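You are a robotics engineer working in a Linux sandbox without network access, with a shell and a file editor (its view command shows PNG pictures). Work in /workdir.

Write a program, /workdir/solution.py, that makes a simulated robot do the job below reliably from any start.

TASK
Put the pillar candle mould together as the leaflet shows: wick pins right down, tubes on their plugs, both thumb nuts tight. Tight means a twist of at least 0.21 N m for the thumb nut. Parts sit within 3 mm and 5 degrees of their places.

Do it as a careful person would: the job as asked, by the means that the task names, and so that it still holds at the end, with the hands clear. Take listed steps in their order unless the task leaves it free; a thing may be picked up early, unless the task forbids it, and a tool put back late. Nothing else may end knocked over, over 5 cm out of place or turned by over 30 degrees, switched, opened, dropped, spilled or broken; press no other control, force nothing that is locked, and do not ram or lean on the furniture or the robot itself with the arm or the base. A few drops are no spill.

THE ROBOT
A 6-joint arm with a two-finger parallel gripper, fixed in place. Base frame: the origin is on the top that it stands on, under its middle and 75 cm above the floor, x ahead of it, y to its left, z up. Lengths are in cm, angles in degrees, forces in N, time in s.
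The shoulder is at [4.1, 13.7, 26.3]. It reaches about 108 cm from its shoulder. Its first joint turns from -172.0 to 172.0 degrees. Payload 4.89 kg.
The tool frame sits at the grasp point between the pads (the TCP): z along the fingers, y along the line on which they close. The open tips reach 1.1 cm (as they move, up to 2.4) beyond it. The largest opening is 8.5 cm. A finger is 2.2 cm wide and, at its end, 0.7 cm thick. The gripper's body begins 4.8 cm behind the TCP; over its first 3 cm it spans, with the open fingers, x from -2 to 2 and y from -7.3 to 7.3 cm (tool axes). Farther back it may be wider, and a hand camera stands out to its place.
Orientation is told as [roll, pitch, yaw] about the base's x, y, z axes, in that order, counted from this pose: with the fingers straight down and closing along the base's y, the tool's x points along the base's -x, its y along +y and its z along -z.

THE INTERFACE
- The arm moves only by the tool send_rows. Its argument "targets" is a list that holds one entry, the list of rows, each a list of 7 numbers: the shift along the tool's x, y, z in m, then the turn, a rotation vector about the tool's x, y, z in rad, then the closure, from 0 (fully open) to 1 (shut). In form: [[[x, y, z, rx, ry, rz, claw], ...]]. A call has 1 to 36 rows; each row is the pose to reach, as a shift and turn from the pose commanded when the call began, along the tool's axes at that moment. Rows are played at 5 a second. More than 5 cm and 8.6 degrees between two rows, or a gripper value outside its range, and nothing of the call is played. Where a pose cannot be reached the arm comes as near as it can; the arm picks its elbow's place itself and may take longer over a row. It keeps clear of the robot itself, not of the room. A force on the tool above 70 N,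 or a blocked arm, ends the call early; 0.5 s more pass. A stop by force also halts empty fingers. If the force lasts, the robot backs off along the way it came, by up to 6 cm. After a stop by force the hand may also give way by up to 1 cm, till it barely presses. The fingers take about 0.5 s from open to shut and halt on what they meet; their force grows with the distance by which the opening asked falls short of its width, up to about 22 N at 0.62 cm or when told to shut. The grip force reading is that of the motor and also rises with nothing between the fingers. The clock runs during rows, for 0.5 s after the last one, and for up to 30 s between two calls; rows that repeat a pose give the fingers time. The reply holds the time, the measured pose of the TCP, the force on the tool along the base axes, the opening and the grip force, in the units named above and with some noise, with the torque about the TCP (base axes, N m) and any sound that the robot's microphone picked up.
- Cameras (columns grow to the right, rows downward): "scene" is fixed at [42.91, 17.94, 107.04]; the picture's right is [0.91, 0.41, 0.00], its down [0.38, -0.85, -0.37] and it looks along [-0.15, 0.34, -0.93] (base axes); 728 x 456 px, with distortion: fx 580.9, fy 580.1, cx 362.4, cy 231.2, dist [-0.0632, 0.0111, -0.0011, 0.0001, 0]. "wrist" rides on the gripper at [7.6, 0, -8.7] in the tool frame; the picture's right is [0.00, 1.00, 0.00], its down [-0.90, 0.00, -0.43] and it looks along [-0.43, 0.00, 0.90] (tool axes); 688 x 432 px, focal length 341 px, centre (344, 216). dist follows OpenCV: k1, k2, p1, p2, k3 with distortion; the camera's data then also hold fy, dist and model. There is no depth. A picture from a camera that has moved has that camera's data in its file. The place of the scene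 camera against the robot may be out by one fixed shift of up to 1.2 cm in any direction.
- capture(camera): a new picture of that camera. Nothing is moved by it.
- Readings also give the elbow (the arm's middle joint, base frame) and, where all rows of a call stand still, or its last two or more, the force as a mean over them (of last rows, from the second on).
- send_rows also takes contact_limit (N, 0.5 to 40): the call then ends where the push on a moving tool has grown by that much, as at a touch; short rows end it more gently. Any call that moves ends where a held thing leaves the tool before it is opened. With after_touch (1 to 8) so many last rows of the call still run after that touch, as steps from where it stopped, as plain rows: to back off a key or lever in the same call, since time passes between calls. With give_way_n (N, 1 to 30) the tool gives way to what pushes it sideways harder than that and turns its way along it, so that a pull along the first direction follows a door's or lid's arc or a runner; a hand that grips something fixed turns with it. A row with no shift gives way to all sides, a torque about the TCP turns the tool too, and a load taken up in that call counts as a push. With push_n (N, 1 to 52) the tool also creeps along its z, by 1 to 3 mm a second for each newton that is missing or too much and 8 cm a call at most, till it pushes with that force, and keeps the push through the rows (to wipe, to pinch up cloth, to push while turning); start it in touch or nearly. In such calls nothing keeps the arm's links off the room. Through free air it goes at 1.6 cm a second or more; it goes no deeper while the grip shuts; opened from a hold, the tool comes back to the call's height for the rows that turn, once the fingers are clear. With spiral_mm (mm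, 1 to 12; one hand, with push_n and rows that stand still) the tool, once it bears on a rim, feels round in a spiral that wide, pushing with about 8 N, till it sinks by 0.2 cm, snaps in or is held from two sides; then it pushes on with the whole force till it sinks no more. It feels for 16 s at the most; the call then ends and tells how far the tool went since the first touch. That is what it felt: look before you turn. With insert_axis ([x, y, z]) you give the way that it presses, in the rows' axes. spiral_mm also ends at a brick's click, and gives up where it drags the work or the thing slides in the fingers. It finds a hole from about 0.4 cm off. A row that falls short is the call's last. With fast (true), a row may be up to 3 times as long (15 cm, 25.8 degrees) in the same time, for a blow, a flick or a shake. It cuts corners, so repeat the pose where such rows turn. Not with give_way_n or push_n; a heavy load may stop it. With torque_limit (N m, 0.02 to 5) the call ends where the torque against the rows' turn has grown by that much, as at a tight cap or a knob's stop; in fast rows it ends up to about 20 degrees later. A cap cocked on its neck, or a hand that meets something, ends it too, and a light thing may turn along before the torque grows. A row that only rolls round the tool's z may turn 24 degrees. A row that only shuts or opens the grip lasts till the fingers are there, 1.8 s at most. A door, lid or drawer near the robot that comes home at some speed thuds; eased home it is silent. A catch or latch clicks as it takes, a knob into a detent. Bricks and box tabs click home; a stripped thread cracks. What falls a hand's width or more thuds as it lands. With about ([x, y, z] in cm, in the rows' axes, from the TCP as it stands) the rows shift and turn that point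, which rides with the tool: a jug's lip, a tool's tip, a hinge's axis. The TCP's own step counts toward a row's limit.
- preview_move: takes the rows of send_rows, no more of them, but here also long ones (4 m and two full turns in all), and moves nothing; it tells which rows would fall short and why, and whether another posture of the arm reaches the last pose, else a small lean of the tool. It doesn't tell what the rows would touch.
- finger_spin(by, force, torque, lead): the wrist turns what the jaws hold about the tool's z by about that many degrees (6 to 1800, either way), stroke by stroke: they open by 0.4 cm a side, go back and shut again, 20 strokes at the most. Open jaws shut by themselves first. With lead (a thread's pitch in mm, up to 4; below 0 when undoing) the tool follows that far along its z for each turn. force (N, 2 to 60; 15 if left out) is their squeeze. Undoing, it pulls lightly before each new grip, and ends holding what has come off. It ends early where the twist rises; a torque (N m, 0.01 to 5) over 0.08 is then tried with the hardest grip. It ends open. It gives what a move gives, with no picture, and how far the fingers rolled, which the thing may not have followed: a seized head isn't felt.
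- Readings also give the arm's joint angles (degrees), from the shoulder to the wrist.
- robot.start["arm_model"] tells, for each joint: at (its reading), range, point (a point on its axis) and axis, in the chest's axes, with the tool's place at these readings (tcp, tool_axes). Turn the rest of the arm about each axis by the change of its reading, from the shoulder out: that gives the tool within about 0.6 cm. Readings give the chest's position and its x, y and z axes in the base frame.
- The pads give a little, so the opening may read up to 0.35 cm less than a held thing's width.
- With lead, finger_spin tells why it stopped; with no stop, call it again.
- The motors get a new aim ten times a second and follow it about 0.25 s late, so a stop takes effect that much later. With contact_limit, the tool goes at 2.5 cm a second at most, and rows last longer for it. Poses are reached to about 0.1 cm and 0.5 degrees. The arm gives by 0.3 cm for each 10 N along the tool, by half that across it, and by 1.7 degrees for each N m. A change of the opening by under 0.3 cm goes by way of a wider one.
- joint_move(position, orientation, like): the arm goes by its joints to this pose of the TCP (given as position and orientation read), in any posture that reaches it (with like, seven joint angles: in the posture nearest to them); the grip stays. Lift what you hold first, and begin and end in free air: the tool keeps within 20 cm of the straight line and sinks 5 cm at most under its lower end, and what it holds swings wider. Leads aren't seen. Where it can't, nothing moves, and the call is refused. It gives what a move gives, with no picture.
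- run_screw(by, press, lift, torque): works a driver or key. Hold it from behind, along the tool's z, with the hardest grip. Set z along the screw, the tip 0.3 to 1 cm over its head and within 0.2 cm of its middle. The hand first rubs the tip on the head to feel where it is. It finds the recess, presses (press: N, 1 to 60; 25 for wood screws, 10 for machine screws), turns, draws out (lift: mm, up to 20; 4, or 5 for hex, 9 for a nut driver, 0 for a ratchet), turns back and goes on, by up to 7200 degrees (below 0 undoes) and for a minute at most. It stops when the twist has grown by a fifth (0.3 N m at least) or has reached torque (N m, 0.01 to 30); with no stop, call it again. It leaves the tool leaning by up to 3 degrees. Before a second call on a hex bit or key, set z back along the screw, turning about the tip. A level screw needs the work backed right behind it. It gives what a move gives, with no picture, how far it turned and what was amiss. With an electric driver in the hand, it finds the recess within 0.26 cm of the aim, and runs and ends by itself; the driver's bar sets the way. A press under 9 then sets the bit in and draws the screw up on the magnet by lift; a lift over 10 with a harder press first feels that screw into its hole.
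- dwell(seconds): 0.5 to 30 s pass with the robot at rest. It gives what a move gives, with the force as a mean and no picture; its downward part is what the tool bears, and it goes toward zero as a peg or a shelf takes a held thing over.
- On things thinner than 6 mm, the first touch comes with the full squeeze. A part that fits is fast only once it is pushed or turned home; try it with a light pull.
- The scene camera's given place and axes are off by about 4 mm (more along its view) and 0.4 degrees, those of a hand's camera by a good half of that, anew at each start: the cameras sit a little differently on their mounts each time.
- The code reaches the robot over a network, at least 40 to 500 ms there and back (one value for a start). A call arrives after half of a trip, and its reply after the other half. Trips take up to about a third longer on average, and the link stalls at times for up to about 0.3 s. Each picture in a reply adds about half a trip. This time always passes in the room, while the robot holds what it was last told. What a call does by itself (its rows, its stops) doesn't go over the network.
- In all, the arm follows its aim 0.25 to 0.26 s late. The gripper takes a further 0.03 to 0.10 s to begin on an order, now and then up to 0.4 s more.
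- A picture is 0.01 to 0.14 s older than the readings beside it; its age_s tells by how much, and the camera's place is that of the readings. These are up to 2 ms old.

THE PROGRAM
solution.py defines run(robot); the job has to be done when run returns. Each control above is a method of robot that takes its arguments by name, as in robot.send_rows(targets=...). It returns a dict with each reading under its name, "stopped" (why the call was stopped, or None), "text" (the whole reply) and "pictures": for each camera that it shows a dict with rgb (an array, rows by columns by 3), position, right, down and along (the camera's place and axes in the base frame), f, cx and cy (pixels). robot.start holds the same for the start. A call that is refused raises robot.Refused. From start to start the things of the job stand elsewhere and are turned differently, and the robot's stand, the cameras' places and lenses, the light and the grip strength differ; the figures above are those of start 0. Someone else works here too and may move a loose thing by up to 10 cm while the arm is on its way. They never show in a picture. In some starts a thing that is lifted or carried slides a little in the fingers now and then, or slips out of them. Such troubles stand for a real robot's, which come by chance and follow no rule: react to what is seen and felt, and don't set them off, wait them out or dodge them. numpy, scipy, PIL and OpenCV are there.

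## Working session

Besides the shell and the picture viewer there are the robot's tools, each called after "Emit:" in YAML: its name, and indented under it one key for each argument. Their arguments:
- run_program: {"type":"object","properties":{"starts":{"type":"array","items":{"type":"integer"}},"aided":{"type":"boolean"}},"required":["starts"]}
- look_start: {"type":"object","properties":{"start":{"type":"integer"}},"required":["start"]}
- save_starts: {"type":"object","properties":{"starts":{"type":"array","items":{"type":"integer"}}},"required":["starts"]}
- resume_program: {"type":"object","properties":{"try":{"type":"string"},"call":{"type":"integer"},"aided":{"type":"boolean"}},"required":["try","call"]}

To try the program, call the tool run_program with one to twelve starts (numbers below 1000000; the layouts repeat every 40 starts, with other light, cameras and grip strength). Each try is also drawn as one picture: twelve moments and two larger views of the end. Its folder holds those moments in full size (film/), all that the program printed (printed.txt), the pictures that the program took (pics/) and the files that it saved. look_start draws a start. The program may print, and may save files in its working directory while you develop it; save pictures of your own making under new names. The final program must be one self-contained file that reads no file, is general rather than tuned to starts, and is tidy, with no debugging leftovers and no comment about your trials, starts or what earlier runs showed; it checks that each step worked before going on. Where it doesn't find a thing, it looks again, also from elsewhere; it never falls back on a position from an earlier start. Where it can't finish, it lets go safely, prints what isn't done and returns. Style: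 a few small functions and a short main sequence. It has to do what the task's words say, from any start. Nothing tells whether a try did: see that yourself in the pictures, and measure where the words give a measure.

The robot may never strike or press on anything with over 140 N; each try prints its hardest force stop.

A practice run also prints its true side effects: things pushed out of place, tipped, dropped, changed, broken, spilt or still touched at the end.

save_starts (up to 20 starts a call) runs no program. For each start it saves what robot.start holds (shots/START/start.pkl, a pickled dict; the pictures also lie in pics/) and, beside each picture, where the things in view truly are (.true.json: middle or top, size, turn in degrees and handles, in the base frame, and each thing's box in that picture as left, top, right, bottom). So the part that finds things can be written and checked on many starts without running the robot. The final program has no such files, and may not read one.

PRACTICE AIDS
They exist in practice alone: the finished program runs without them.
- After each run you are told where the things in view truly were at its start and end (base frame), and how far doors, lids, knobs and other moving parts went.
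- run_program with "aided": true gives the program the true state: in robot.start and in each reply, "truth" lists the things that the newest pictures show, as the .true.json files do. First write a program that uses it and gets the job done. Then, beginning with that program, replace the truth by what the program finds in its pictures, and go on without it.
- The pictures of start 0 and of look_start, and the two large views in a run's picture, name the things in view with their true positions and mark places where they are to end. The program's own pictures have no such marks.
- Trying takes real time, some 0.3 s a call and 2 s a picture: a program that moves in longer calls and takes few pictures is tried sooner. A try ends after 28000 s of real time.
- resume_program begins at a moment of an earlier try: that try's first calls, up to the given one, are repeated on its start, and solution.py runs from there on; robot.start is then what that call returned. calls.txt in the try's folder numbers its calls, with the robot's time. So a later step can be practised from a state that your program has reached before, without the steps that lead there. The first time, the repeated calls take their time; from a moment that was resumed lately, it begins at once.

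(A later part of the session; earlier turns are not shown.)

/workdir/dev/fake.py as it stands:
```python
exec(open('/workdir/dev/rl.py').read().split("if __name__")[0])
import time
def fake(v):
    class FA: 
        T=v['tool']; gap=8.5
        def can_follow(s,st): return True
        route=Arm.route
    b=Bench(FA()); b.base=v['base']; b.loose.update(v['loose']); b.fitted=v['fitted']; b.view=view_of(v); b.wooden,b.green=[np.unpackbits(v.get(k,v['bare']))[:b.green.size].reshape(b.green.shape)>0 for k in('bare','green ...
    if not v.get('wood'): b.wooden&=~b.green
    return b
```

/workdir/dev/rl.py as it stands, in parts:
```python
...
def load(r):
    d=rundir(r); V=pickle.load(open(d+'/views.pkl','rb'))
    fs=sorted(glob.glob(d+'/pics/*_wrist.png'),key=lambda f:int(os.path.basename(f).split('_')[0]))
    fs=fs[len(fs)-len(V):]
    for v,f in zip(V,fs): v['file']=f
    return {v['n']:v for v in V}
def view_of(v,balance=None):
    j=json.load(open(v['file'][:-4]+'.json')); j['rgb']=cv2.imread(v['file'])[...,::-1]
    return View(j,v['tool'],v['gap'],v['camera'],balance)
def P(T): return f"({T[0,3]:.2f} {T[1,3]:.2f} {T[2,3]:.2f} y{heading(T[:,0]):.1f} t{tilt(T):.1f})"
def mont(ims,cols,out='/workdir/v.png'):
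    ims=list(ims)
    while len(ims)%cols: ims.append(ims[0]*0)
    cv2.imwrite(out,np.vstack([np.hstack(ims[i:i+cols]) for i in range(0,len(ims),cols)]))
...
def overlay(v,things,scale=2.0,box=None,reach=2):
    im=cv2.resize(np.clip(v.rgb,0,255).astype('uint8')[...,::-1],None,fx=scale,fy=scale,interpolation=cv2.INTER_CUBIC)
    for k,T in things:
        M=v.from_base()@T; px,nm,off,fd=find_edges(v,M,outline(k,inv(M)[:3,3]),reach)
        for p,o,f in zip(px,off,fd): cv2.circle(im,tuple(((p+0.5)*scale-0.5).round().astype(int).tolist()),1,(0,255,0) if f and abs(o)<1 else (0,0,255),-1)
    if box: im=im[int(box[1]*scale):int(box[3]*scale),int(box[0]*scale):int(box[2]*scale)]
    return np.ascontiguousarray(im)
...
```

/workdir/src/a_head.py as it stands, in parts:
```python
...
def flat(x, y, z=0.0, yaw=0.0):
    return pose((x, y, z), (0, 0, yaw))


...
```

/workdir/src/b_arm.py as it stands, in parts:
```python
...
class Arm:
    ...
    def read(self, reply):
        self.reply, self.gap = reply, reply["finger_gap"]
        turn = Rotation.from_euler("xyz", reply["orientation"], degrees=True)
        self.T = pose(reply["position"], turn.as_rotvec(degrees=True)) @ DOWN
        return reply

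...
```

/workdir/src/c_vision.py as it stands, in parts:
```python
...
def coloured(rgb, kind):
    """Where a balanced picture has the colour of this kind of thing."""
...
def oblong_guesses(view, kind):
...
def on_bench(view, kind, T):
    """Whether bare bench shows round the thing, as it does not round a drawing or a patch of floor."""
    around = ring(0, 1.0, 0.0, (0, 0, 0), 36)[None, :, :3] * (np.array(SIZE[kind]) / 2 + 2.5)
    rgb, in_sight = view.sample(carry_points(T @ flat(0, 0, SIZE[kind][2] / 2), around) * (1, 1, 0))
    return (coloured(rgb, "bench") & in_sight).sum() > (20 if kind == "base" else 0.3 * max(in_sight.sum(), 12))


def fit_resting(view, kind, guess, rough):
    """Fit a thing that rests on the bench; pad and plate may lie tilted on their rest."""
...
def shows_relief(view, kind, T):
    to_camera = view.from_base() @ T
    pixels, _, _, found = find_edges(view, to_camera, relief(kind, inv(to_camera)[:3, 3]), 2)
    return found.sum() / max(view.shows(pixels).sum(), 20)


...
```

Emit:
run_program:
  starts: [27,30,18,37,38,39,1,5,7,12,17,19]
  aided: true

```text
start 27: the program ran to its end; ended at 941 s after 328 calls; force stops 0; side effects: none; picture: runs/033_start27/film.png
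truly, at the start (base frame, cm): red sealing pad middle [18.9, -26.4, 1.9], turned -12.0 degrees; blue pouring plate middle [28.8, -13.0, 1.4], turned 179.0 degrees; wick pin middle [11.9, -86.6, 6.1], turned -86.0 degrees; mould tube middle [11.4, -63.9, 3.8], turned -36.0 degrees; wick pin middle [16.9, -86.2, 6.1], turned -86.0 degrees; mould tube middle [31.0, -68.7, 3.8], turned -142.0 degrees; wick pin middle [21.8, -85.9, 6.1], turned -86.0 degrees; mould tube middle [40.7, -78.3, 3.8], turned -10.0 degrees; thumb nut middle [32.6, -54.3, 0.9], turned -130.0 degrees; thumb nut middle [36.8, -61.4, 0.9], turned -29.0 degrees
truly, at the end (base frame, cm): red sealing pad middle [22.8, -49.5, 2.9], turned -90.0 degrees; blue pouring plate middle [22.8, -49.5, 10.9], turned -90.0 degrees; wick pin middle [22.7, -55.9, 6.1], turned -90.0 degrees; mould tube middle [22.9, -43.3, 6.6], turned -36.0 degrees; wick pin middle [22.6, -49.7, 6.1], turned -90.0 degrees; mould tube middle [22.8, -49.5, 6.5], turned -128.0 degrees; wick pin middle [22.8, -43.0, 6.1], turned -150.0 degrees; mould tube middle [22.8, -55.7, 6.5], turned 5.0 degrees; thumb nut middle [22.8, -39.3, 11.7], turned 176.0 degrees; thumb nut middle [22.8, -59.7, 11.6], turned -107.0 degrees; mould base middle [22.8, -49.5, 6.2], turned -90.0 degrees; leaflet middle [50.7, -47.9, 13.3], turned -91.0 degrees; plate rest middle [19.9, -21.7, 0.6], turned -102.0 degrees
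The mould is together and both thumb nuts are tight.

start 30: the program ran to its end; ended at 905 s after 316 calls; force stops 0; side effects: none; picture: runs/033_start30/film.png
truly, at the start (base frame, cm): red sealing pad middle [38.6, -7.8, 1.5], turned -86.0 degrees; blue pouring plate middle [31.7, 19.1, 1.5], turned -53.0 degrees; wick pin middle [32.0, -59.3, 6.1], turned -119.0 degrees; mould tube middle [17.7, -52.8, 3.8], turned -110.0 degrees; wick pin middle [36.4, -61.7, 6.1], turned -119.0 degrees; mould tube middle [16.5, -45.0, 3.8], turned -94.0 degrees; wick pin middle [40.8, -64.1, 6.1], turned -119.0 degrees; mould tube middle [31.6, -45.7, 3.8], turned 153.0 degrees; thumb nut middle [36.0, -36.1, 0.9], turned -96.0 degrees; thumb nut middle [38.9, -49.4, 0.9], turned -103.0 degrees; leaflet middle [57.3, -29.5, 13.3], turned -92.0 degrees; mould base middle [27.8, -24.6, 6.2], turned -90.0 degrees
truly, at the end (base frame, cm): red sealing pad middle [27.7, -24.4, 2.9], turned -89.0 degrees; blue pouring plate middle [27.7, -24.4, 10.9], turned -89.0 degrees; wick pin middle [27.7, -18.4, 6.1], turned -30.0 degrees; mould tube middle [27.9, -30.6, 6.5], turned -95.0 degrees; wick pin middle [27.5, -24.4, 6.1], turned -120.0 degrees; mould tube middle [27.8, -24.4, 6.5], turned -99.0 degrees; wick pin middle [27.8, -30.6, 6.1], turned -120.0 degrees; mould tube middle [27.6, -18.1, 6.5], turned 154.0 degrees; thumb nut middle [27.6, -14.2, 11.6], turned -123.0 degrees; thumb nut middle [27.8, -34.6, 11.6], turned 138.0 degrees; mould base middle [27.7, -24.4, 6.2], turned -89.0 degrees; leaflet middle [57.3, -29.5, 13.3], turned -92.0 degrees; plate rest middle [28.7, 5.3, 0.6], turned -80.0 degrees
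The mould is together and both thumb nuts are tight.

start 18: the program ran to its end; ended at 1000 s after 332 calls; force stops 0; side effects: none; picture: runs/033_start18/film.png
truly, at the start (base frame, cm): red sealing pad middle [20.0, 24.1, 1.9], turned 98.0 degrees; blue pouring plate middle [5.0, 23.9, 1.3], turned -43.0 degrees; wick pin middle [82.1, 10.8, 6.1], turned 28.0 degrees; mould tube middle [69.0, 14.0, 3.8], turned -99.0 degrees; wick pin middle [79.8, 15.2, 6.1], turned 28.0 degrees; mould tube middle [62.3, 16.9, 3.8], turned -5.0 degrees; wick pin middle [77.5, 19.6, 6.1], turned 28.0 degrees; mould tube middle [65.9, 33.7, 3.8], turned 128.0 degrees; thumb nut middle [57.7, 40.6, 0.9], turned 92.0 degrees; thumb nut middle [64.6, 41.2, 0.9], turned 85.0 degrees; mould base middle [44.6, 27.8, 6.2], turned 0.0 degrees; leaflet middle [44.6, 58.2, 13.3], turned 0.0 degrees; pin block middle [79.7, 15.3, 1.3], turned 27.0 degrees
truly, at the end (base frame, cm): red sealing pad middle [44.4, 27.7, 2.9], turned -179.0 degrees; blue pouring plate middle [44.4, 27.8, 10.9], turned 0.0 degrees; wick pin middle [50.9, 27.8, 6.1], turned 45.0 degrees; mould tube middle [50.6, 27.9, 6.5], turned -83.0 degrees; wick pin middle [38.5, 27.7, 6.1], turned 75.0 degrees; mould tube middle [38.2, 27.7, 6.5], turned -4.0 degrees; wick pin middle [44.5, 27.5, 6.1], turned 31.0 degrees; mould tube middle [44.5, 27.8, 6.5], turned 144.0 degrees; thumb nut middle [34.2, 27.7, 11.6], turned 62.0 degrees; thumb nut middle [54.6, 27.8, 11.6], turned 28.0 degrees; mould base middle [44.4, 27.7, 6.2], turned 0.0 degrees; leaflet middle [44.6, 58.2, 13.3], turned 0.0 degrees; plate rest middle [15.4, 23.4, 0.6], turned 8.0 degrees
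The mould is together and both thumb nuts are tight.

start 37: the program ran to its end; ended at 980 s after 331 calls; force stops 0; side effects: none; picture: runs/033_start37/film.png
truly, at the start (base frame, cm): red sealing pad middle [1.3, 35.7, 1.9], turned 152.0 degrees; blue pouring plate middle [-18.6, 30.5, 1.3], turned 131.0 degrees; wick pin middle [53.4, 71.4, 6.1], turned 66.0 degrees; mould tube middle [43.0, 49.6, 3.8], turned 102.0 degrees; wick pin middle [48.8, 73.5, 6.1], turned 66.0 degrees; mould tube middle [37.2, 61.9, 3.8], turned -156.0 degrees; wick pin middle [44.3, 75.5, 6.1], turned 66.0 degrees; mould tube middle [31.5, 81.8, 3.8], turned 7.0 degrees; thumb nut middle [10.8, 58.6, 0.9], turned 69.0 degrees; thumb nut middle [27.4, 70.5, 0.9], turned -133.0 degrees; leaflet middle [-3.2, 69.9, 13.3], turned 49.0 degrees; mould base middle [19.0, 51.2, 6.2], turned 45.0 degrees; plate rest middle [-0.9, 31.5, 0.6], turned 62.0 degrees
truly, at the end (base frame, cm): red sealing pad middle [18.9, 51.0, 2.9], turned -135.0 degrees; blue pouring plate middle [18.9, 51.2, 10.9], turned 45.0 degrees; wick pin middle [23.5, 55.5, 6.1], turned 90.0 degrees; mould tube middle [18.8, 51.0, 6.5], turned 118.0 degrees; wick pin middle [19.2, 51.1, 6.1], turned 67.0 degrees; mould tube middle [14.6, 46.6, 6.5], turned -156.0 degrees; wick pin middle [14.8, 46.6, 6.1], turned 120.0 degrees; mould tube middle [23.3, 55.5, 6.5], turned 22.0 degrees; thumb nut middle [11.7, 43.8, 11.6], turned 20.0 degrees; thumb nut middle [26.1, 58.2, 11.6], turned 172.0 degrees; mould base middle [18.9, 51.0, 6.2], turned 45.0 degrees; leaflet middle [-3.2, 69.9, 13.3], turned 49.0 degrees; plate rest middle [-0.9, 31.6, 0.6], turned 62.0 degrees
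The mould is together and both thumb nuts are tight.

start 38: the program ran to its end; ended at 910 s after 309 calls; force stops 0; side effects: none; picture: runs/033_start38/film.png
truly, at the start (base frame, cm): red sealing pad middle [-0.9, 33.2, 1.9], turned 126.0 degrees; blue pouring plate middle [-19.2, 23.5, 0.7], turned 96.0 degrees; wick pin middle [40.9, 77.7, 6.1], turned 70.0 degrees; mould tube middle [39.2, 63.2, 3.8], turned 42.0 degrees; wick pin middle [36.2, 79.4, 6.1], turned 70.0 degrees; mould tube middle [28.7, 72.2, 3.8], turned 167.0 degrees; wick pin middle [31.5, 81.1, 6.1], turned 70.0 degrees; mould tube middle [21.8, 76.5, 3.8], turned -148.0 degrees; thumb nut middle [9.0, 68.1, 0.9], turned -49.0 degrees; thumb nut middle [16.6, 70.7, 0.9], turned 158.0 degrees; leaflet middle [-10.2, 70.6, 13.3], turned 43.0 degrees; mould base middle [11.9, 51.2, 6.2], turned 45.0 degrees
truly, at the end (base frame, cm): red sealing pad middle [11.8, 51.0, 2.9], turned 45.0 degrees; blue pouring plate middle [11.9, 51.1, 10.9], turned 45.0 degrees; wick pin middle [16.4, 55.4, 6.1], turned 77.0 degrees; mould tube middle [16.2, 55.5, 6.5], turned 58.0 degrees; wick pin middle [12.0, 51.1, 6.1], turned 74.0 degrees; mould tube middle [7.5, 46.6, 6.5], turned 167.0 degrees; wick pin middle [7.3, 46.4, 6.1], turned -14.0 degrees; mould tube middle [11.8, 51.1, 6.5], turned -133.0 degrees; thumb nut middle [4.7, 43.7, 11.6], turned -74.0 degrees; thumb nut middle [19.0, 58.2, 11.6], turned 92.0 degrees; mould base middle [11.8, 51.0, 6.2], turned 45.0 degrees; plate rest middle [-4.5, 30.5, 0.6], turned 36.0 degrees; leaflet middle [-10.2, 70.6, 13.3], turned 43.0 degrees
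The mould is together and both thumb nuts are tight.

start 39: the program ran to its end; ended at 1076 s after 437 calls; force stops 0; side effects: none; picture: runs/033_start39/film.png
truly, at the start (base frame, cm): red sealing pad middle [3.4, 34.9, 1.9], turned 139.0 degrees; blue pouring plate middle [-6.3, 29.6, 1.9], turned -36.0 degrees; wick pin middle [40.7, 81.8, 6.1], turned 75.0 degrees; mould tube middle [48.3, 59.2, 3.8], turned -97.0 degrees; wick pin middle [35.9, 83.1, 6.1], turned 75.0 degrees; mould tube middle [35.4, 54.9, 3.8], turned 57.0 degrees; wick pin middle [31.1, 84.4, 6.1], turned 75.0 degrees; mould tube middle [30.0, 69.3, 3.8], turned 13.0 degrees; thumb nut middle [19.4, 66.7, 0.9], turned -17.0 degrees; thumb nut middle [24.2, 72.3, 0.9], turned 62.0 degrees; mould base middle [19.0, 51.2, 6.2], turned 45.0 degrees; plate rest middle [0.3, 31.4, 0.6], turned 49.0 degrees; leaflet middle [-2.0, 73.4, 13.3], turned 44.0 degrees
truly, at the end (base frame, cm): red sealing pad middle [18.9, 51.1, 2.9], turned -135.0 degrees; blue pouring plate middle [18.8, 51.1, 10.9], turned 45.0 degrees; wick pin middle [23.5, 55.4, 6.1], turned 75.0 degrees; mould tube middle [23.2, 55.5, 6.5], turned -82.0 degrees; wick pin middle [19.1, 51.0, 6.1], turned 75.0 degrees; mould tube middle [14.5, 46.7, 6.6], turned 57.0 degrees; wick pin middle [14.7, 46.8, 6.1], turned 121.0 degrees; mould tube middle [18.9, 51.1, 6.5], turned 29.0 degrees; thumb nut middle [11.7, 43.8, 11.6], turned -17.0 degrees; thumb nut middle [26.1, 58.3, 11.6], turned -9.0 degrees; mould base middle [18.9, 51.0, 6.2], turned 45.0 degrees; plate rest middle [0.2, 31.4, 0.6], turned 50.0 degrees; leaflet middle [-2.0, 73.4, 13.3], turned 44.0 degrees
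Trying again: the place is out of reach.
The mould is together and both thumb nuts are tight.
!! TROUBLE in lay_down the place is out of reach
!! TROUBLE in lay_down the place is out of reach

start 1: the program ran to its end; ended at 979 s after 360 calls; force stops 0; side effects: none; picture: runs/033_start1/film.png
truly, at the start (base frame, cm): red sealing pad middle [3.1, 36.3, 1.9], turned 157.0 degrees; blue pouring plate middle [-0.6, 27.5, 1.9], turned 157.0 degrees; wick pin middle [52.3, 65.5, 6.1], turned 32.0 degrees; mould tube middle [37.6, 48.7, 3.8], turned -101.0 degrees; wick pin middle [49.7, 69.8, 6.1], turned 32.0 degrees; mould tube middle [39.4, 63.7, 3.8], turned 22.0 degrees; wick pin middle [47.0, 74.0, 6.1], turned 32.0 degrees; mould tube middle [32.5, 75.8, 3.8], turned -41.0 degrees; thumb nut middle [14.5, 62.6, 0.9], turned 125.0 degrees; thumb nut middle [27.8, 70.4, 0.9], turned -121.0 degrees
truly, at the end (base frame, cm): red sealing pad middle [18.9, 51.0, 2.9], turned -134.0 degrees; blue pouring plate middle [18.8, 51.0, 10.9], turned -135.0 degrees; wick pin middle [23.1, 55.3, 6.1], turned 46.0 degrees; mould tube middle [14.5, 46.6, 6.6], turned -100.0 degrees; wick pin middle [14.7, 46.8, 6.1], turned 106.0 degrees; mould tube middle [18.8, 51.1, 6.5], turned 38.0 degrees; wick pin middle [19.1, 51.2, 6.1], turned 33.0 degrees; mould tube middle [23.2, 55.5, 6.5], turned -26.0 degrees; thumb nut middle [11.7, 43.8, 11.6], turned 122.0 degrees; thumb nut middle [26.0, 58.3, 11.6], turned 114.0 degrees; mould base middle [18.9, 51.0, 6.2], turned 45.0 degrees; leaflet middle [-3.5, 68.4, 13.3], turned 41.0 degrees; plate rest middle [1.3, 32.0, 0.6], turned 67.0 degrees
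The mould is together and both thumb nuts are tight.

start 5: the program ran to its end; ended at 947 s after 344 calls; force stops 0; side effects: none; picture: runs/033_start5/film.png
truly, at the start (base frame, cm): red sealing pad middle [24.6, -27.7, 1.9], turned 8.0 degrees; blue pouring plate middle [29.0, -10.4, 1.4], turned 73.0 degrees; wick pin middle [27.0, -86.5, 6.1], turned -79.0 degrees; mould tube middle [12.1, -68.3, 3.8], turned 108.0 degrees; wick pin middle [31.9, -85.5, 6.1], turned -79.0 degrees; mould tube middle [20.0, -72.0, 3.8], turned 3.0 degrees; wick pin middle [36.8, -84.5, 6.1], turned -79.0 degrees; mould tube middle [31.1, -67.6, 3.8], turned 98.0 degrees; thumb nut middle [33.7, -43.3, 0.9], turned -158.0 degrees; thumb nut middle [38.3, -64.3, 0.9], turned 127.0 degrees; mould base middle [22.8, -49.6, 6.2], turned -90.0 degrees
truly, at the end (base frame, cm): red sealing pad middle [22.8, -49.6, 2.9], turned 90.0 degrees; blue pouring plate middle [22.9, -49.6, 10.9], turned 90.0 degrees; wick pin middle [22.8, -49.6, 6.1], turned -75.0 degrees; mould tube middle [22.8, -49.6, 6.5], turned 138.0 degrees; wick pin middle [22.9, -43.5, 6.1], turned -29.0 degrees; mould tube middle [22.9, -55.8, 6.5], turned 18.0 degrees; wick pin middle [22.9, -55.8, 6.1], turned -75.0 degrees; mould tube middle [22.7, -43.4, 6.5], turned 99.0 degrees; thumb nut middle [22.8, -39.3, 11.6], turned 180.0 degrees; thumb nut middle [22.9, -59.7, 11.6], turned 66.0 degrees; mould base middle [22.8, -49.5, 6.2], turned -90.0 degrees; plate rest middle [23.9, -23.1, 0.6], turned -82.0 degrees; leaflet middle [53.2, -49.6, 13.3], turned -90.0 degrees
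The mould is together and both thumb nuts are tight.

start 7: the program ran to its end; ended at 671 s after 335 calls; force stops 0; side effects: none; picture: runs/033_start7/film.png
truly, at the start (base frame, cm): red sealing pad middle [22.0, -25.0, 1.9], turned -6.0 degrees; blue pouring plate middle [22.9, -15.5, 1.9], turned -6.0 degrees; wick pin middle [16.4, -85.4, 6.1], turned -84.0 degrees; mould tube middle [4.2, -59.4, 3.8], turned -168.0 degrees; wick pin middle [21.4, -84.9, 6.1], turned -84.0 degrees; mould tube middle [28.0, -74.6, 3.8], turned -9.0 degrees; wick pin middle [26.3, -84.3, 6.1], turned -84.0 degrees; mould tube middle [36.3, -76.3, 3.8], turned 52.0 degrees; thumb nut middle [37.2, -52.3, 0.9], turned 73.0 degrees; thumb nut middle [34.0, -66.4, 0.9], turned 162.0 degrees; leaflet middle [53.2, -49.6, 13.3], turned -90.0 degrees; plate rest middle [22.5, -20.2, 0.6], turned -96.0 degrees; mould base middle [22.8, -49.6, 6.2], turned -90.0 degrees
truly, at the end (base frame, cm): red sealing pad middle [22.8, -49.6, 2.9], turned -90.0 degrees; blue pouring plate middle [22.9, -15.7, 1.9], turned -6.0 degrees; wick pin middle [22.8, -55.6, 6.1], turned -91.0 degrees; mould tube middle [22.8, -43.3, 6.6], turned 177.0 degrees; wick pin middle [22.6, -49.7, 6.1], turned -90.0 degrees; mould tube middle [22.8, -55.8, 6.6], turned 0.0 degrees; wick pin middle [22.7, -43.6, 6.1], turned -31.0 degrees; mould tube middle [22.8, -49.6, 6.6], turned 37.0 degrees; thumb nut middle [37.2, -52.3, 0.9], turned 73.0 degrees; thumb nut middle [34.0, -66.4, 0.9], turned 162.0 degrees; mould base middle [22.8, -49.6, 6.2], turned -90.0 degrees; leaflet middle [53.2, -49.6, 13.3], turned -90.0 degrees; plate rest middle [22.5, -20.4, 0.6], turned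 -96.0 degrees; pin block middle [21.5, -84.8, 1.3], turned -83.0 degrees
Trying again: the arm did not get there (stopped in row 12: the held thing left the tool; the commanded pose is now the measured one).
Stopped: no plate was found. Not done: fit a plate, fit a nut, fit a nut, tighten the thumb nuts.
!! TROUBLE in insert the arm did not get there (stopped in row 12: the held thing left the tool; the commanded pose is now the measured one)

start 12: the program ran to its end; ended at 864 s after 311 calls; force stops 0; side effects: none; picture: runs/033_start12/film.png
truly, at the start (base frame, cm): red sealing pad middle [5.7, 34.5, 1.9], turned 139.0 degrees; blue pouring plate middle [-13.0, 25.2, 0.7], turned -1.0 degrees; wick pin middle [39.0, 80.8, 6.1], turned 31.0 degrees; mould tube middle [47.1, 52.4, 3.8], turned -48.0 degrees; wick pin middle [36.4, 85.1, 6.1], turned 31.0 degrees; mould tube middle [34.9, 74.6, 3.8], turned 77.0 degrees; wick pin middle [33.9, 89.4, 6.1], turned 31.0 degrees; mould tube middle [35.4, 62.6, 3.8], turned 22.0 degrees; thumb nut middle [12.6, 58.2, 0.9], turned -152.0 degrees; thumb nut middle [18.3, 66.1, 0.9], turned -1.0 degrees; leaflet middle [-2.5, 72.3, 13.3], turned 44.0 degrees; mould base middle [19.0, 51.2, 6.2], turned 45.0 degrees; plate rest middle [2.6, 31.0, 0.6], turned 49.0 degrees
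truly, at the end (base frame, cm): red sealing pad middle [19.0, 51.0, 2.9], turned -135.0 degrees; blue pouring plate middle [19.0, 51.1, 10.9], turned 45.0 degrees; wick pin middle [14.9, 46.7, 6.1], turned 105.0 degrees; mould tube middle [18.9, 51.1, 6.5], turned -33.0 degrees; wick pin middle [19.2, 50.9, 6.1], turned 30.0 degrees; mould tube middle [23.3, 55.4, 6.5], turned 92.0 degrees; wick pin middle [23.4, 55.2, 6.1], turned 30.0 degrees; mould tube middle [14.7, 46.6, 6.5], turned 22.0 degrees; thumb nut middle [11.8, 43.8, 11.6], turned -168.0 degrees; thumb nut middle [26.2, 58.3, 11.6], turned -57.0 degrees; mould base middle [19.0, 51.1, 6.2], turned 45.0 degrees; plate rest middle [2.7, 31.2, 0.6], turned 48.0 degrees; leaflet middle [-2.5, 72.3, 13.3], turned 44.0 degrees
The mould is together and both thumb nuts are tight.

start 17: the program ran to its end; ended at 945 s after 377 calls; force stops 0; side effects: none; picture: runs/033_start17/film.png
truly, at the start (base frame, cm): red sealing pad middle [25.2, -27.8, 1.9], turned 26.0 degrees; blue pouring plate middle [40.0, -9.8, 0.7], turned 144.0 degrees; wick pin middle [25.7, -86.9, 6.1], turned -52.0 degrees; mould tube middle [11.7, -74.2, 3.8], turned -124.0 degrees; wick pin middle [29.6, -83.8, 6.1], turned -52.0 degrees; mould tube middle [29.4, -69.8, 3.8], turned 129.0 degrees; wick pin middle [33.6, -80.7, 6.1], turned -52.0 degrees; mould tube middle [51.3, -77.3, 3.8], turned 57.0 degrees; thumb nut middle [40.9, -59.6, 0.9], turned 81.0 degrees; thumb nut middle [43.6, -73.7, 0.9], turned 169.0 degrees; mould base middle [27.8, -49.6, 6.2], turned -90.0 degrees; plate rest middle [21.4, -23.1, 0.6], turned -73.0 degrees
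truly, at the end (base frame, cm): red sealing pad middle [27.7, -49.3, 2.9], turned -89.0 degrees; blue pouring plate middle [27.6, -49.3, 10.9], turned 91.0 degrees; wick pin middle [27.6, -55.4, 6.1], turned -44.0 degrees; mould tube middle [27.7, -49.3, 6.5], turned -110.0 degrees; wick pin middle [27.6, -49.6, 6.1], turned -25.0 degrees; mould tube middle [27.7, -43.1, 6.5], turned 129.0 degrees; wick pin middle [27.5, -42.9, 6.1], turned -174.0 degrees; mould tube middle [27.8, -55.6, 6.5], turned 73.0 degrees; thumb nut middle [27.5, -39.2, 11.6], turned 52.0 degrees; thumb nut middle [27.8, -59.6, 11.6], turned 112.0 degrees; mould base middle [27.7, -49.4, 6.2], turned -89.0 degrees; plate rest middle [21.4, -23.1, 0.6], turned -73.0 degrees; leaflet middle [58.0, -48.3, 13.3], turned -91.0 degrees
Trying again: the pin slid in the fingers.
Trying again: the arm did not get there (stopped in row 15: the held thing left the tool; the commanded pose is now the measured one).
The mould is together and both thumb nuts are tight.
!! TROUBLE in pick the pin slid in the fingers
!! TROUBLE in insert the arm did not get there (stopped in row 15: the held thing left the tool; the commanded pose is now the measured one)

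start 19: the program ran to its end; ended at 896 s after 311 calls; force stops 0; side effects: none; picture: runs/033_start19/film.png
truly, at the start (base frame, cm): red sealing pad middle [11.4, -46.4, 0.7], turned 112.0 degrees; blue pouring plate middle [40.2, -7.4, 1.8], turned -141.0 degrees; wick pin middle [28.0, -75.9, 6.1], turned -108.0 degrees; mould tube middle [17.0, -65.5, 3.8], turned -122.0 degrees; wick pin middle [32.7, -77.5, 6.1], turned -108.0 degrees; mould tube middle [27.3, -60.0, 3.8], turned -23.0 degrees; wick pin middle [37.5, -79.0, 6.1], turned -108.0 degrees; mould tube middle [46.7, -66.8, 3.8], turned 79.0 degrees; thumb nut middle [41.3, -42.4, 0.9], turned -120.0 degrees; thumb nut middle [36.3, -36.2, 0.9], turned -179.0 degrees; leaflet middle [58.2, -39.6, 13.3], turned -90.0 degrees; plate rest middle [30.8, -14.3, 0.6], turned -90.0 degrees; mould base middle [27.8, -39.6, 6.2], turned -90.0 degrees
truly, at the end (base frame, cm): red sealing pad middle [27.7, -39.3, 2.9], turned 91.0 degrees; blue pouring plate middle [27.7, -39.3, 10.9], turned -90.0 degrees; wick pin middle [27.5, -33.0, 6.1], turned -150.0 degrees; mould tube middle [27.7, -39.4, 6.5], turned -136.0 degrees; wick pin middle [27.5, -39.5, 6.1], turned -105.0 degrees; mould tube middle [27.6, -33.1, 6.5], turned -23.0 degrees; wick pin middle [27.9, -45.7, 6.1], turned -105.0 degrees; mould tube middle [27.7, -45.5, 6.5], turned 65.0 degrees; thumb nut middle [27.8, -49.5, 11.6], turned 179.0 degrees; thumb nut middle [27.6, -29.1, 11.6], turned 164.0 degrees; mould base middle [27.7, -39.3, 6.2], turned -90.0 degrees; plate rest middle [30.8, -14.4, 0.6], turned -90.0 degrees; leaflet middle [58.2, -39.6, 13.3], turned -90.0 degrees
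The mould is together and both thumb nuts are tight.
```

```bash
cd /workdir; ./sm 033 | sed 's/BAD pin #[0-9]*//g' | cut -c1-900; grep -n "plate" runs/033_start7/log.txt | cut -c1-200 | head -30
```

```text
== 033_start1:  8.54 8.54 0.56 pad; -0.26  -0.05 pressed -0.05 -0.09  -0.08 pressed -0.08 -1.12  -0.05 pressed -0.05 0.08 tube; 0.08 tube; 0.10 tube; 0.04 plate; -0.07 nut; -0.07 nut; s1000 s930 nut; s1000 s930 BAD nut #324 s356T nut; s184T nut; s2T nut; s1T nut;
== 033_start12:  0.36 pad; -0.01  -0.06 pressed -0.06 -0.01  -0.02 pressed -0.02 -0.00  -0.02 pressed -0.02 0.06 tube; 0.09 tube; 0.14 tube; 0.03 plate; 0.02 nut; -0.07 nut; s980 s950 nut; s1000 s930 BAD nut #280 s274T nut; s222T nut; s1T nut; s15T nut;
== 033_start17:  0.60 pad; -0.03  -0.06 pressed -0.06 SLID pin [ 0.07 0.02 -3.01] t2 #80 follow inhand pin [ 0.08 0. -11.5 ][ 0. -0. 0.] d2.69 #81 !! TROUBLE in pick the pin slid in the fingers 0.38 0.01  -0.06 pressed -0.06 -0.02  -0.07 pressed -0.07 -0.01 tube; !! TROUBLE in insert the arm did not get there (stopped in row 15: the held thing left the tool) -0.03 tube; 0.03 tube; 0.40 0.02 plate; 0.02 nut; 0.72 -0.10 nut; s990 s940 BAD nut #329 s1000 s930 BAD nut #341 s232T nut; s232T nut; s2T nut; s18T nut;
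== 033_start18:  0.56 pad; -0.01  -0.05 pressed -0.05 0.02  -0.03 pressed -0.03 -0.20  -0.07 pressed -0.07 0.04 tube; 0.03 tube; 0.12 tube; 0.01 plate; -0.00 nut; -0.10 nut; s1000 s930 nut; s1000 s930 BAD nut #298 s274T nut; s250T nut; s0T nut; s1T nut;
== 033_start19:  0.05 pad; -0.27  -0.05 pressed -0.05 -0.22  -0.05 pressed -0.05 0.00  -0.05 pressed -0.05 -0.02 tube; 0.11 tube; 0.00 tube; 0.03 plate; 0.02 nut; -0.00 nut; s990 s900 BAD nut #268 s1000 s930 BAD nut #279 s298T nut; s304T nut; s17T nut; s48T nut;
== 033_start27:  0.40 pad; 0.01  -0.05 pressed -0.05 -0.06  -0.05 pressed -0.05 -0.00  -0.05 pressed -0.05 0.06 tube; 0.08 tube; 0.01 tube; -0.01 plate; -0.00 nut; 0.02 nut; s1000 s930 BAD nut #279 s1000 s930 BAD nut #291 s284T nut; s259T BAD nut #305 0.03 pressed 0.03 s0T nut; s1T nut;
== 033_start30:  0.62 pad; -0.01  -0.07 pressed -0.07 -0.01  -0.04 pressed -0.04 -0.02  -0.05 pressed -0.05 0.03 tube; SLID tube [-0.13 0.06 -0.12] t0 #159 feel -0.03 tube; 0.06 tube; SLID plate [-0.01 0.03 -0.26] t1 #199 follow 0.00 plate; -0.03 nut; -0.10 nut; s980 s900 s50 nut; s1000 s930 BAD nut #280 s336T nut; s162it turns too hard, or the strokes slip, at about 0.23 N m s55T nut; s2T nut; s2T nut;
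== 033_start37: SLID pad [ 0.02 0.06 -0.23] t2 #35 follow 0.57 pad; 0.03  -0.08 pressed -0.08 -0.19  -0.06 pressed -0.06 -0.23  -0.06 pressed -0.06 0.06 tube; 0.06 tube; 0.08 tube; 0.03 plate; -0.03 nut; -0.01 nut; s980 s900 s50 BAD nut #286 s1000 s930 BAD nut #296 s274T nut; s215T nut; s0T nut; s2T nut;
== 033_start38:  0.39 pad; 0.01  -0.05 pressed -0.05 -0.25  -0.04 pressed -0.04 -0.16  -0.07 pressed -0.07 0.06 tube; 0.07 tube; 0.02 tube; 0.04 plate; -0.04 nut; -0.09 nut; s1000 s930 nut; s1000 s930 BAD nut #277 s295T nut; s227T nut; s15T nut; s1T nut;
== 033_start39: !! TROUBLE in lay_down the place is out of reach !! TROUBLE in lay_down the place is out of reach 0.45 pad; -0.02  -0.04 pressed -0.04 -0.20  -0.07 pressed -0.07 -0.07  -0.06 pressed -0.06 0.01 tube; 0.02 tube; 0.05 tube; 0.02 plate; 0.02 nut; -0.06 nut; s980 s900 s50 BAD nut #379 s1000 s930 BAD nut #393 s274T nut; s238T nut; s1T nut; s1T BAD nut #430 0.03 pressed 0.03
== 033_start5:  0.51 pad; 0.00  -0.06 pressed -0.06 -0.01  -0.06 pressed -0.06 0.00  -0.06 pressed -0.06 -0.01 tube; -0.02 tube; -0.01 tube; -0.07 plate; -0.10 BAD nut #253 0.02 pressed 0.02 -0.16 nut; s1000 s930 BAD nut #290 s1000 s930 BAD nut #300 s232T BAD nut #307 0.01 pressed 0.01 s217T BAD nut #321 0.02 pressed 0.02 s1T nut; s12T nut;
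== 033_start7: SLID pad [ 0.01 0.04 -0.25] t0 #32 follow 0.38 pad; 0.01  -0.04 pressed -0.04 -0.03  -0.05 pressed -0.05 0.01  -0.05 pressed -0.05 -0.16 tube; !! TROUBLE in insert the arm did not get there (stopped in row 12: the held thing left the tool) 0.08 tube; 0.04 laid tube #209 -0.01 tube;
3:    TRUE plate [22.9, -15.5, 1.9] y -6.0 t 0 [1.2, 2.5]
35:   saw pad(21.97 -24.89 1.20 y174.6 t0.7) plate(22.86 -15.51 1.23 y174.7 t1.1) tube(28.04 -74.69 -0.00 y0.0 t0.0) nut(34.09 -66.47 -0.00 y0.0 t0.0) nut(37.17 -52.31 -0.00 y0.0 t0.0)
46:   saw pad(22.01 -24.98 1.24 y174.5 t0.6) plate(22.91 -15.55 1.24 y174.5 t3.5) nut(37.22 -52.36 -0.00 y0.0 t0.0)
51:   saw pad(21.98 -24.98 1.31 y174.5 t0.5) plate(22.92 -15.52 1.19 y174.5 t1.4)
59:    TRUE plate [22.9, -15.7, 1.9] y -6.0 t 0 [1.2, 2.5]
417:   grasp plate (22.92 -15.52 1.19 y174.5 t1.4) held [-1.96  0.   -0.7 ][ 0. 21.  0.] room 1.9 clear 1.46 wrist 10.1
451:   saw plate(22.94 -15.70 1.30 y174.5 t0.4)
453:   grasp plate (22.94 -15.70 1.30 y174.5 t0.4) held [ 1.88  0.   -1.91][ 0. 14.  0.] room 3.2 clear 0.58 wrist 10.6
468:   saw plate(22.91 -15.70 1.64 y174.6 t168.2)
```

```bash
cd /workdir && sed -n '410,490p' runs/033_start7/log.txt | grep -v "every row\|taken" | cut -c1-220
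```

```text
   insp base [-0.01 -0.02  0.  ][ 0.   -0.    0.05] m1.00
   insp base [-0.  0.  0.][ 0.   -0.    0.03] m1.00
   insp tube [-0.04  0.02  0.03][-0. -0. -0.] m0.87
* ok tube #230
  #231 can_follow<feasible<best_option would fall short: row 23, 24, 25, 26, 27, 28 (row 23: the arm would meet the robot's body; short by 2.0 cm and 0.0 degrees; another posture of the arm reaches the last pose)
   grasp plate (22.92 -15.52 1.19 y174.5 t1.4) held [-1.96  0.   -0.7 ][ 0. 21.  0.] room 1.9 clear 1.46 wrist 10.1
  #233 follow<locate<fetch 481.1 [21.42, -15.1, 10.0] [1.4, -20.8, 173.8] F [-0.4, 1.1, -0.6] Tq [-0.01, 0.01, -0.01] gap 8.5 mF[0.16, -0.54, -0.57]
   saw 
  #236 follow<travel<aim_at 488.0 [28.21, -14.59, 23.18] [0.1, 15.0, -119.7] F [-0.5, -0.3, 0.0] Tq [-0.01, -0.02, -0.02] gap 8.5 mF[-0.22, 0.12, 0.39]
   saw 
  #239 follow<travel<aim_at 495.6 [23.35, -80.5, 23.18] [-0.1, 15.1, -120.2] F [0.8, 0.0, -0.6] Tq [0.03, 0.01, 0.02] gap 8.5 mF[0.07, 0.01, -0.26]
   saw block(21.45 -84.75 -0.00 y6.6 t0.0) nut(34.01 -66.38 -0.00 y0.0 t0.0)
  #242 follow<travel<aim_at 501.1 [28.23, -48.69, 23.03] [0.2, 14.9, -119.9] F [-0.3, 0.1, -0.6] Tq [0.02, 0.02, -0.02] gap 8.5 mF[-0.04, 0.59, -0.11]
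   saw nut(37.18 -52.31 -0.00 y0.0 t0.0)
  #245 follow<travel<aim_at 506.8 [3.48, -70.61, 23.2] [0.2, 14.9, -119.9] F [-0.2, 0.1, -0.8] Tq [-0.02, 0.0, 0.04] gap 8.5 mF[-0.35, -0.17, 0.09]
   saw block(21.53 -84.79 -0.00 y6.6 t0.0)
  #248 follow<travel<aim_at 512.5 [43.86, -74.1, 23.08] [-0.2, 15.1, -159.9] F [0.9, 0.1, -0.2] Tq [-0.01, 0.02, 0.03] gap 8.5 mF[0.21, 0.17, 0.06]
   saw block(21.40 -84.86 -0.00 y6.7 t0.0) tube(63.73 -83.58 2.05 y108.0 t90.0) nut(37.16 -52.35 -0.00 y0.0 t0.0) nut(34.06 -66.46 -0.00 y0.0 t0.0)
  #250 can_follow<best_option<aim_at would fall short: row 20, 21, 22 (row 20: the arm would meet the robot's body; short by 1.6 cm and 0.0 degrees; no clear posture reaches the last pose from here; it does with the tool
  #251 can_follow<best_option<aim_at would fall short: row 19, 20, 21, 22 (row 19: the arm would meet the robot's body; short by 0.5 cm and 0.0 degrees; no clear posture reaches the last pose from here; it does with the 
  #252 can_follow<best_option<aim_at would fall short: row 21, 22 (row 21: the arm would meet the robot's body; short by 1.3 cm and 0.0 degrees; no clear posture reaches the last pose from here; it does with the tool tur
  #254 follow<travel<aim_at 519.5 [7.38, -38.54, 23.14] [-0.2, 14.8, -120.1] F [-1.0, 0.0, -0.2] Tq [-0.04, -0.02, -0.03] gap 8.5 mF[-0.27, 0.09, 0.17]
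   saw nut(37.24 -52.30 -0.00 y0.0 t0.0)
  #257 follow<travel<aim_at 525.2 [39.25, -23.74, 23.11] [0.0, 15.0, -120.1] F [0.1, 0.4, 0.2] Tq [0.02, -0.01, -0.02] gap 8.5 mF[0.33, 0.0, -0.2]
   saw plate(22.94 -15.70 1.30 y174.5 t0.4)
   grasp plate (22.94 -15.70 1.30 y174.5 t0.4) held [ 1.88  0.   -1.91][ 0. 14.  0.] room 3.2 clear 0.58 wrist 10.6
  #260 follow<locate<fetch 532.7 [25.29, -15.88, 10.26] [0.2, -13.5, 174.3] F [0.3, -0.3, -0.4] Tq [-0.03, 0.02, 0.01] gap 8.5 mF[0.58, -0.28, -0.41]
   saw 
  #263 follow<travel<aim_at 540.6 [16.29, -91.76, 22.51] [15.5, 14.9, -177.7] F [0.1, -0.1, 0.3] Tq [-0.02, 0.0, -0.02] gap 8.5 mF[0.01, -0.17, -0.2]
   saw block(21.46 -84.72 -0.00 y6.5 t0.0)
  #266 follow<travel<aim_at 546.4 [24.11, -49.69, 23.15] [-0.1, 14.8, 179.8] F [0.0, 0.8, -0.8] Tq [-0.03, 0.02, 0.02] gap 8.5 mF[0.07, 0.16, 0.17]
   saw block(21.51 -84.99 -0.00 y6.6 t0.0) nut(37.19 -52.33 -0.00 y0.0 t0.0) nut(34.10 -66.48 -0.00 y0.0 t0.0)
  #269 follow<travel<aim_at 552.5 [27.94, -12.94, 31.11] [0.0, 15.1, -99.9] F [0.6, -0.2, -0.1] Tq [0.0, 0.01, -0.05] gap 8.5 mF[0.22, 0.5, 0.33]
   saw plate(22.91 -15.70 1.64 y174.6 t168.2)
  #272 follow<travel<aim_at 558.1 [22.38, -18.51, 14.33] [0.1, 25.0, -99.9] F [0.1, 0.1, -1.0] Tq [0.01, 0.0, 0.04] gap 8.5 mF[-0.09, -0.23, -0.61]
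   saw 
  #275 follow<travel<aim_at 565.1 [24.81, -80.03, 31.1] [0.0, 14.9, -140.3] F [-0.5, -0.2, 0.3] Tq [0.0, 0.02, -0.02] gap 8.5 mF[0.15, -0.53, 0.12]
   saw block(21.47 -84.82 -0.00 y6.6 t0.0) nut(34.03 -66.45 -0.00 y0.0 t0.0)
  #278 follow<travel<aim_at 570.9 [29.62, -47.85, 30.87] [0.0, 15.1, -139.8] F [-1.2, 0.0, -0.1] Tq [0.0, -0.02, 0.0] gap 8.5 mF[-0.32, 0.36, 0.11]
   saw nut(37.16 -52.36 -0.00 y0.0 t0.0) nut(34.10 -66.55 -0.00 y0.0 t0.0)
  #281 follow<travel<aim_at 577.5 [2.48, -69.14, 31.11] [-0.1, 15.0, -80.1] F [0.1, 0.2, -0.4] Tq [0.0, -0.02, 0.0] gap 8.5 mF[-0.26, -0.43, 0.19]
   saw block(21.54 -84.79 -0.00 y6.8 t0.0) nut(37.18 -52.26 -0.00 y0.0 t0.0) nut(34.09 -66.42 -0.00 y0.0 t0.0)
  #284 follow<travel<aim_at 583.8 [45.22, -73.52, 31.0] [0.1, 15.0, -159.6] F [0.8, 1.0, 1.1] Tq [0.0, 0.0, -0.05] gap 8.5 mF[0.26, -0.16, 0.07]
   saw block(21.35 -84.89 -0.00 y6.7 t0.0) nut(34.01 -66.49 -0.00 y0.0 t0.0) nut(37.12 -52.36 -0.00 y0.0 t0.0)
  #286 can_follow<best_option<aim_at would fall short: row 20, 21, 22 (row 20: the arm would meet the robot's body; short by 1.7 cm and 0.0 degrees; no clear posture reaches the last pose from here; it does with the tool
  #287 can_follow<best_option<aim_at would fall short: row 20, 21, 22 (row 20: the arm would meet the robot's body; short by 2.8 cm and 1.0 degrees; no clear posture reaches the last pose from here; it does with the tool
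```

```bash
cd /workdir && python dev/rl.py 033_start7 3 0.7 234 237 258 261 270 273
```

```text
(no output)
```

View /workdir/v.png

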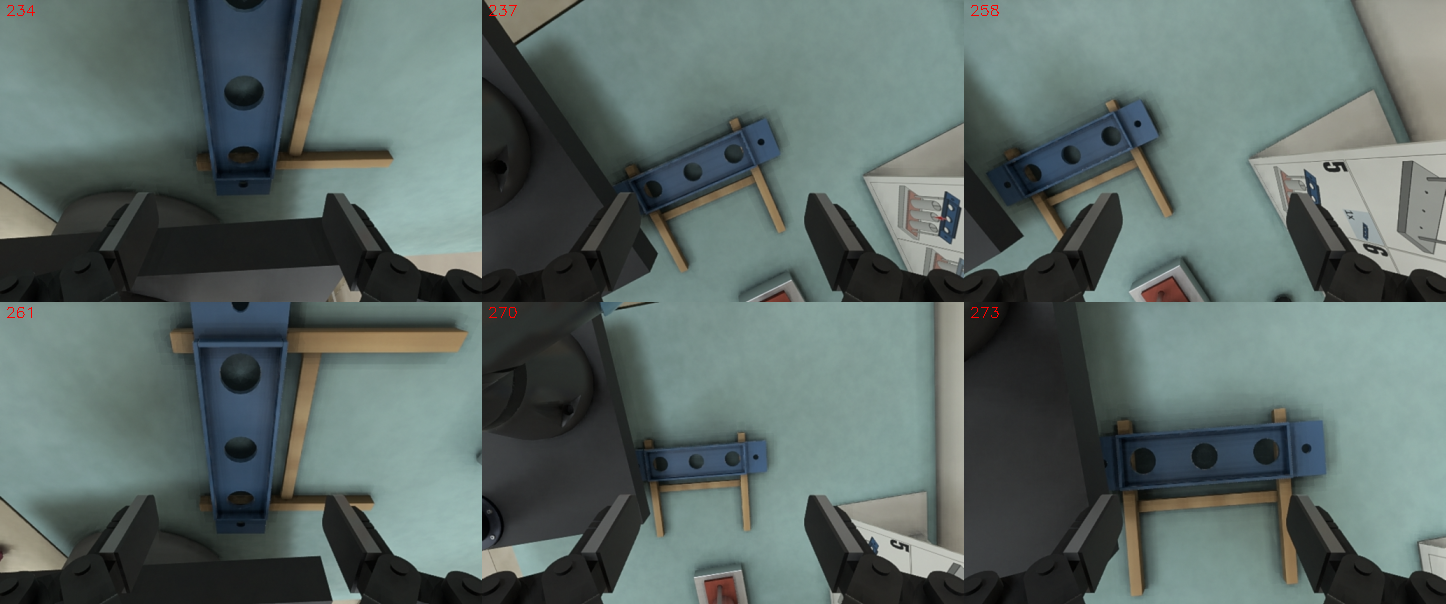

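```bash
cd /workdir && cat > dev/t16.py <<'EOF'
exec(open('/workdir/dev/fake.py').read())
V=load('033_start7'); true=flat(22.93,-15.7,1.2,174.4); ims=[]
for n in (234,237,258,261,270,273):
    v=view_of(V[n]); g=list(oblong_guesses(v,'plate'))
    T,m=fit_resting(v,'plate',true,False)
    print(n,v.balance,'guesses',[P(x) for x in g],'fit',P(T),round(m,2),on_bench(v,'plate',T),round(shows_relief(v,'plate',T),2))
    im=overlay(v,[('plate',T)],1.0); ims.append(im)
    if n in (234,273):
        im=im.copy(); im[coloured(v.rgb,'plate')]=(255,0,255); im[coloured(v.rgb,'bench')]=(0,128,0); ims.append(im)
mont(ims[:3]+ims[4:5]+ims[6:],2)
EOF
python dev/t16.py
```

```text
234 [0.97 1.03 1.01] guesses ['(19.42 -15.40 0.00 y174.6 t0.0)', '(22.59 -15.70 0.00 y174.6 t0.0)', '(16.25 -15.10 0.00 y174.6 t0.0)'] fit (22.92 -15.63 1.16 y174.6 t0.3) 0.64 False 0.97
237 [1.01 1.06 1.05] guesses ['(24.59 -16.07 0.00 y175.3 t0.0)', '(26.22 -16.20 0.00 y175.3 t0.0)', '(22.95 -15.93 0.00 y175.3 t0.0)'] fit (22.92 -15.68 1.22 y175.1 t4.0) 0.5 True 1.0
258 [0.94 0.98 0.97] guesses ['(22.81 -15.58 0.00 y175.2 t0.0)'] fit (22.94 -15.70 1.30 y174.5 t0.5) 0.67 True 1.0
261 [0.95 1.   0.99] guesses ['(21.82 -15.53 0.00 y175.0 t0.0)', '(22.57 -15.59 0.00 y175.0 t0.0)', '(21.07 -15.46 0.00 y175.0 t0.0)'] fit (22.97 -15.66 1.25 y174.6 t0.2) 0.71 False 0.95
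270 [0.92 0.97 0.95] guesses ['(23.95 -15.98 0.00 y175.2 t0.0)', '(24.98 -16.07 0.00 y175.2 t0.0)', '(22.91 -15.89 0.00 y175.2 t0.0)'] fit (22.92 -15.66 1.19 y174.6 t3.3) 0.51 True 0.98
273 [0.89 0.94 0.92] guesses ['(23.81 -15.82 0.00 y174.3 t0.0)', '(24.60 -15.90 0.00 y174.3 t0.0)', '(23.02 -15.74 0.00 y174.3 t0.0)'] fit (22.86 -15.69 1.18 y174.5 t0.7) 0.55 True 1.0
```

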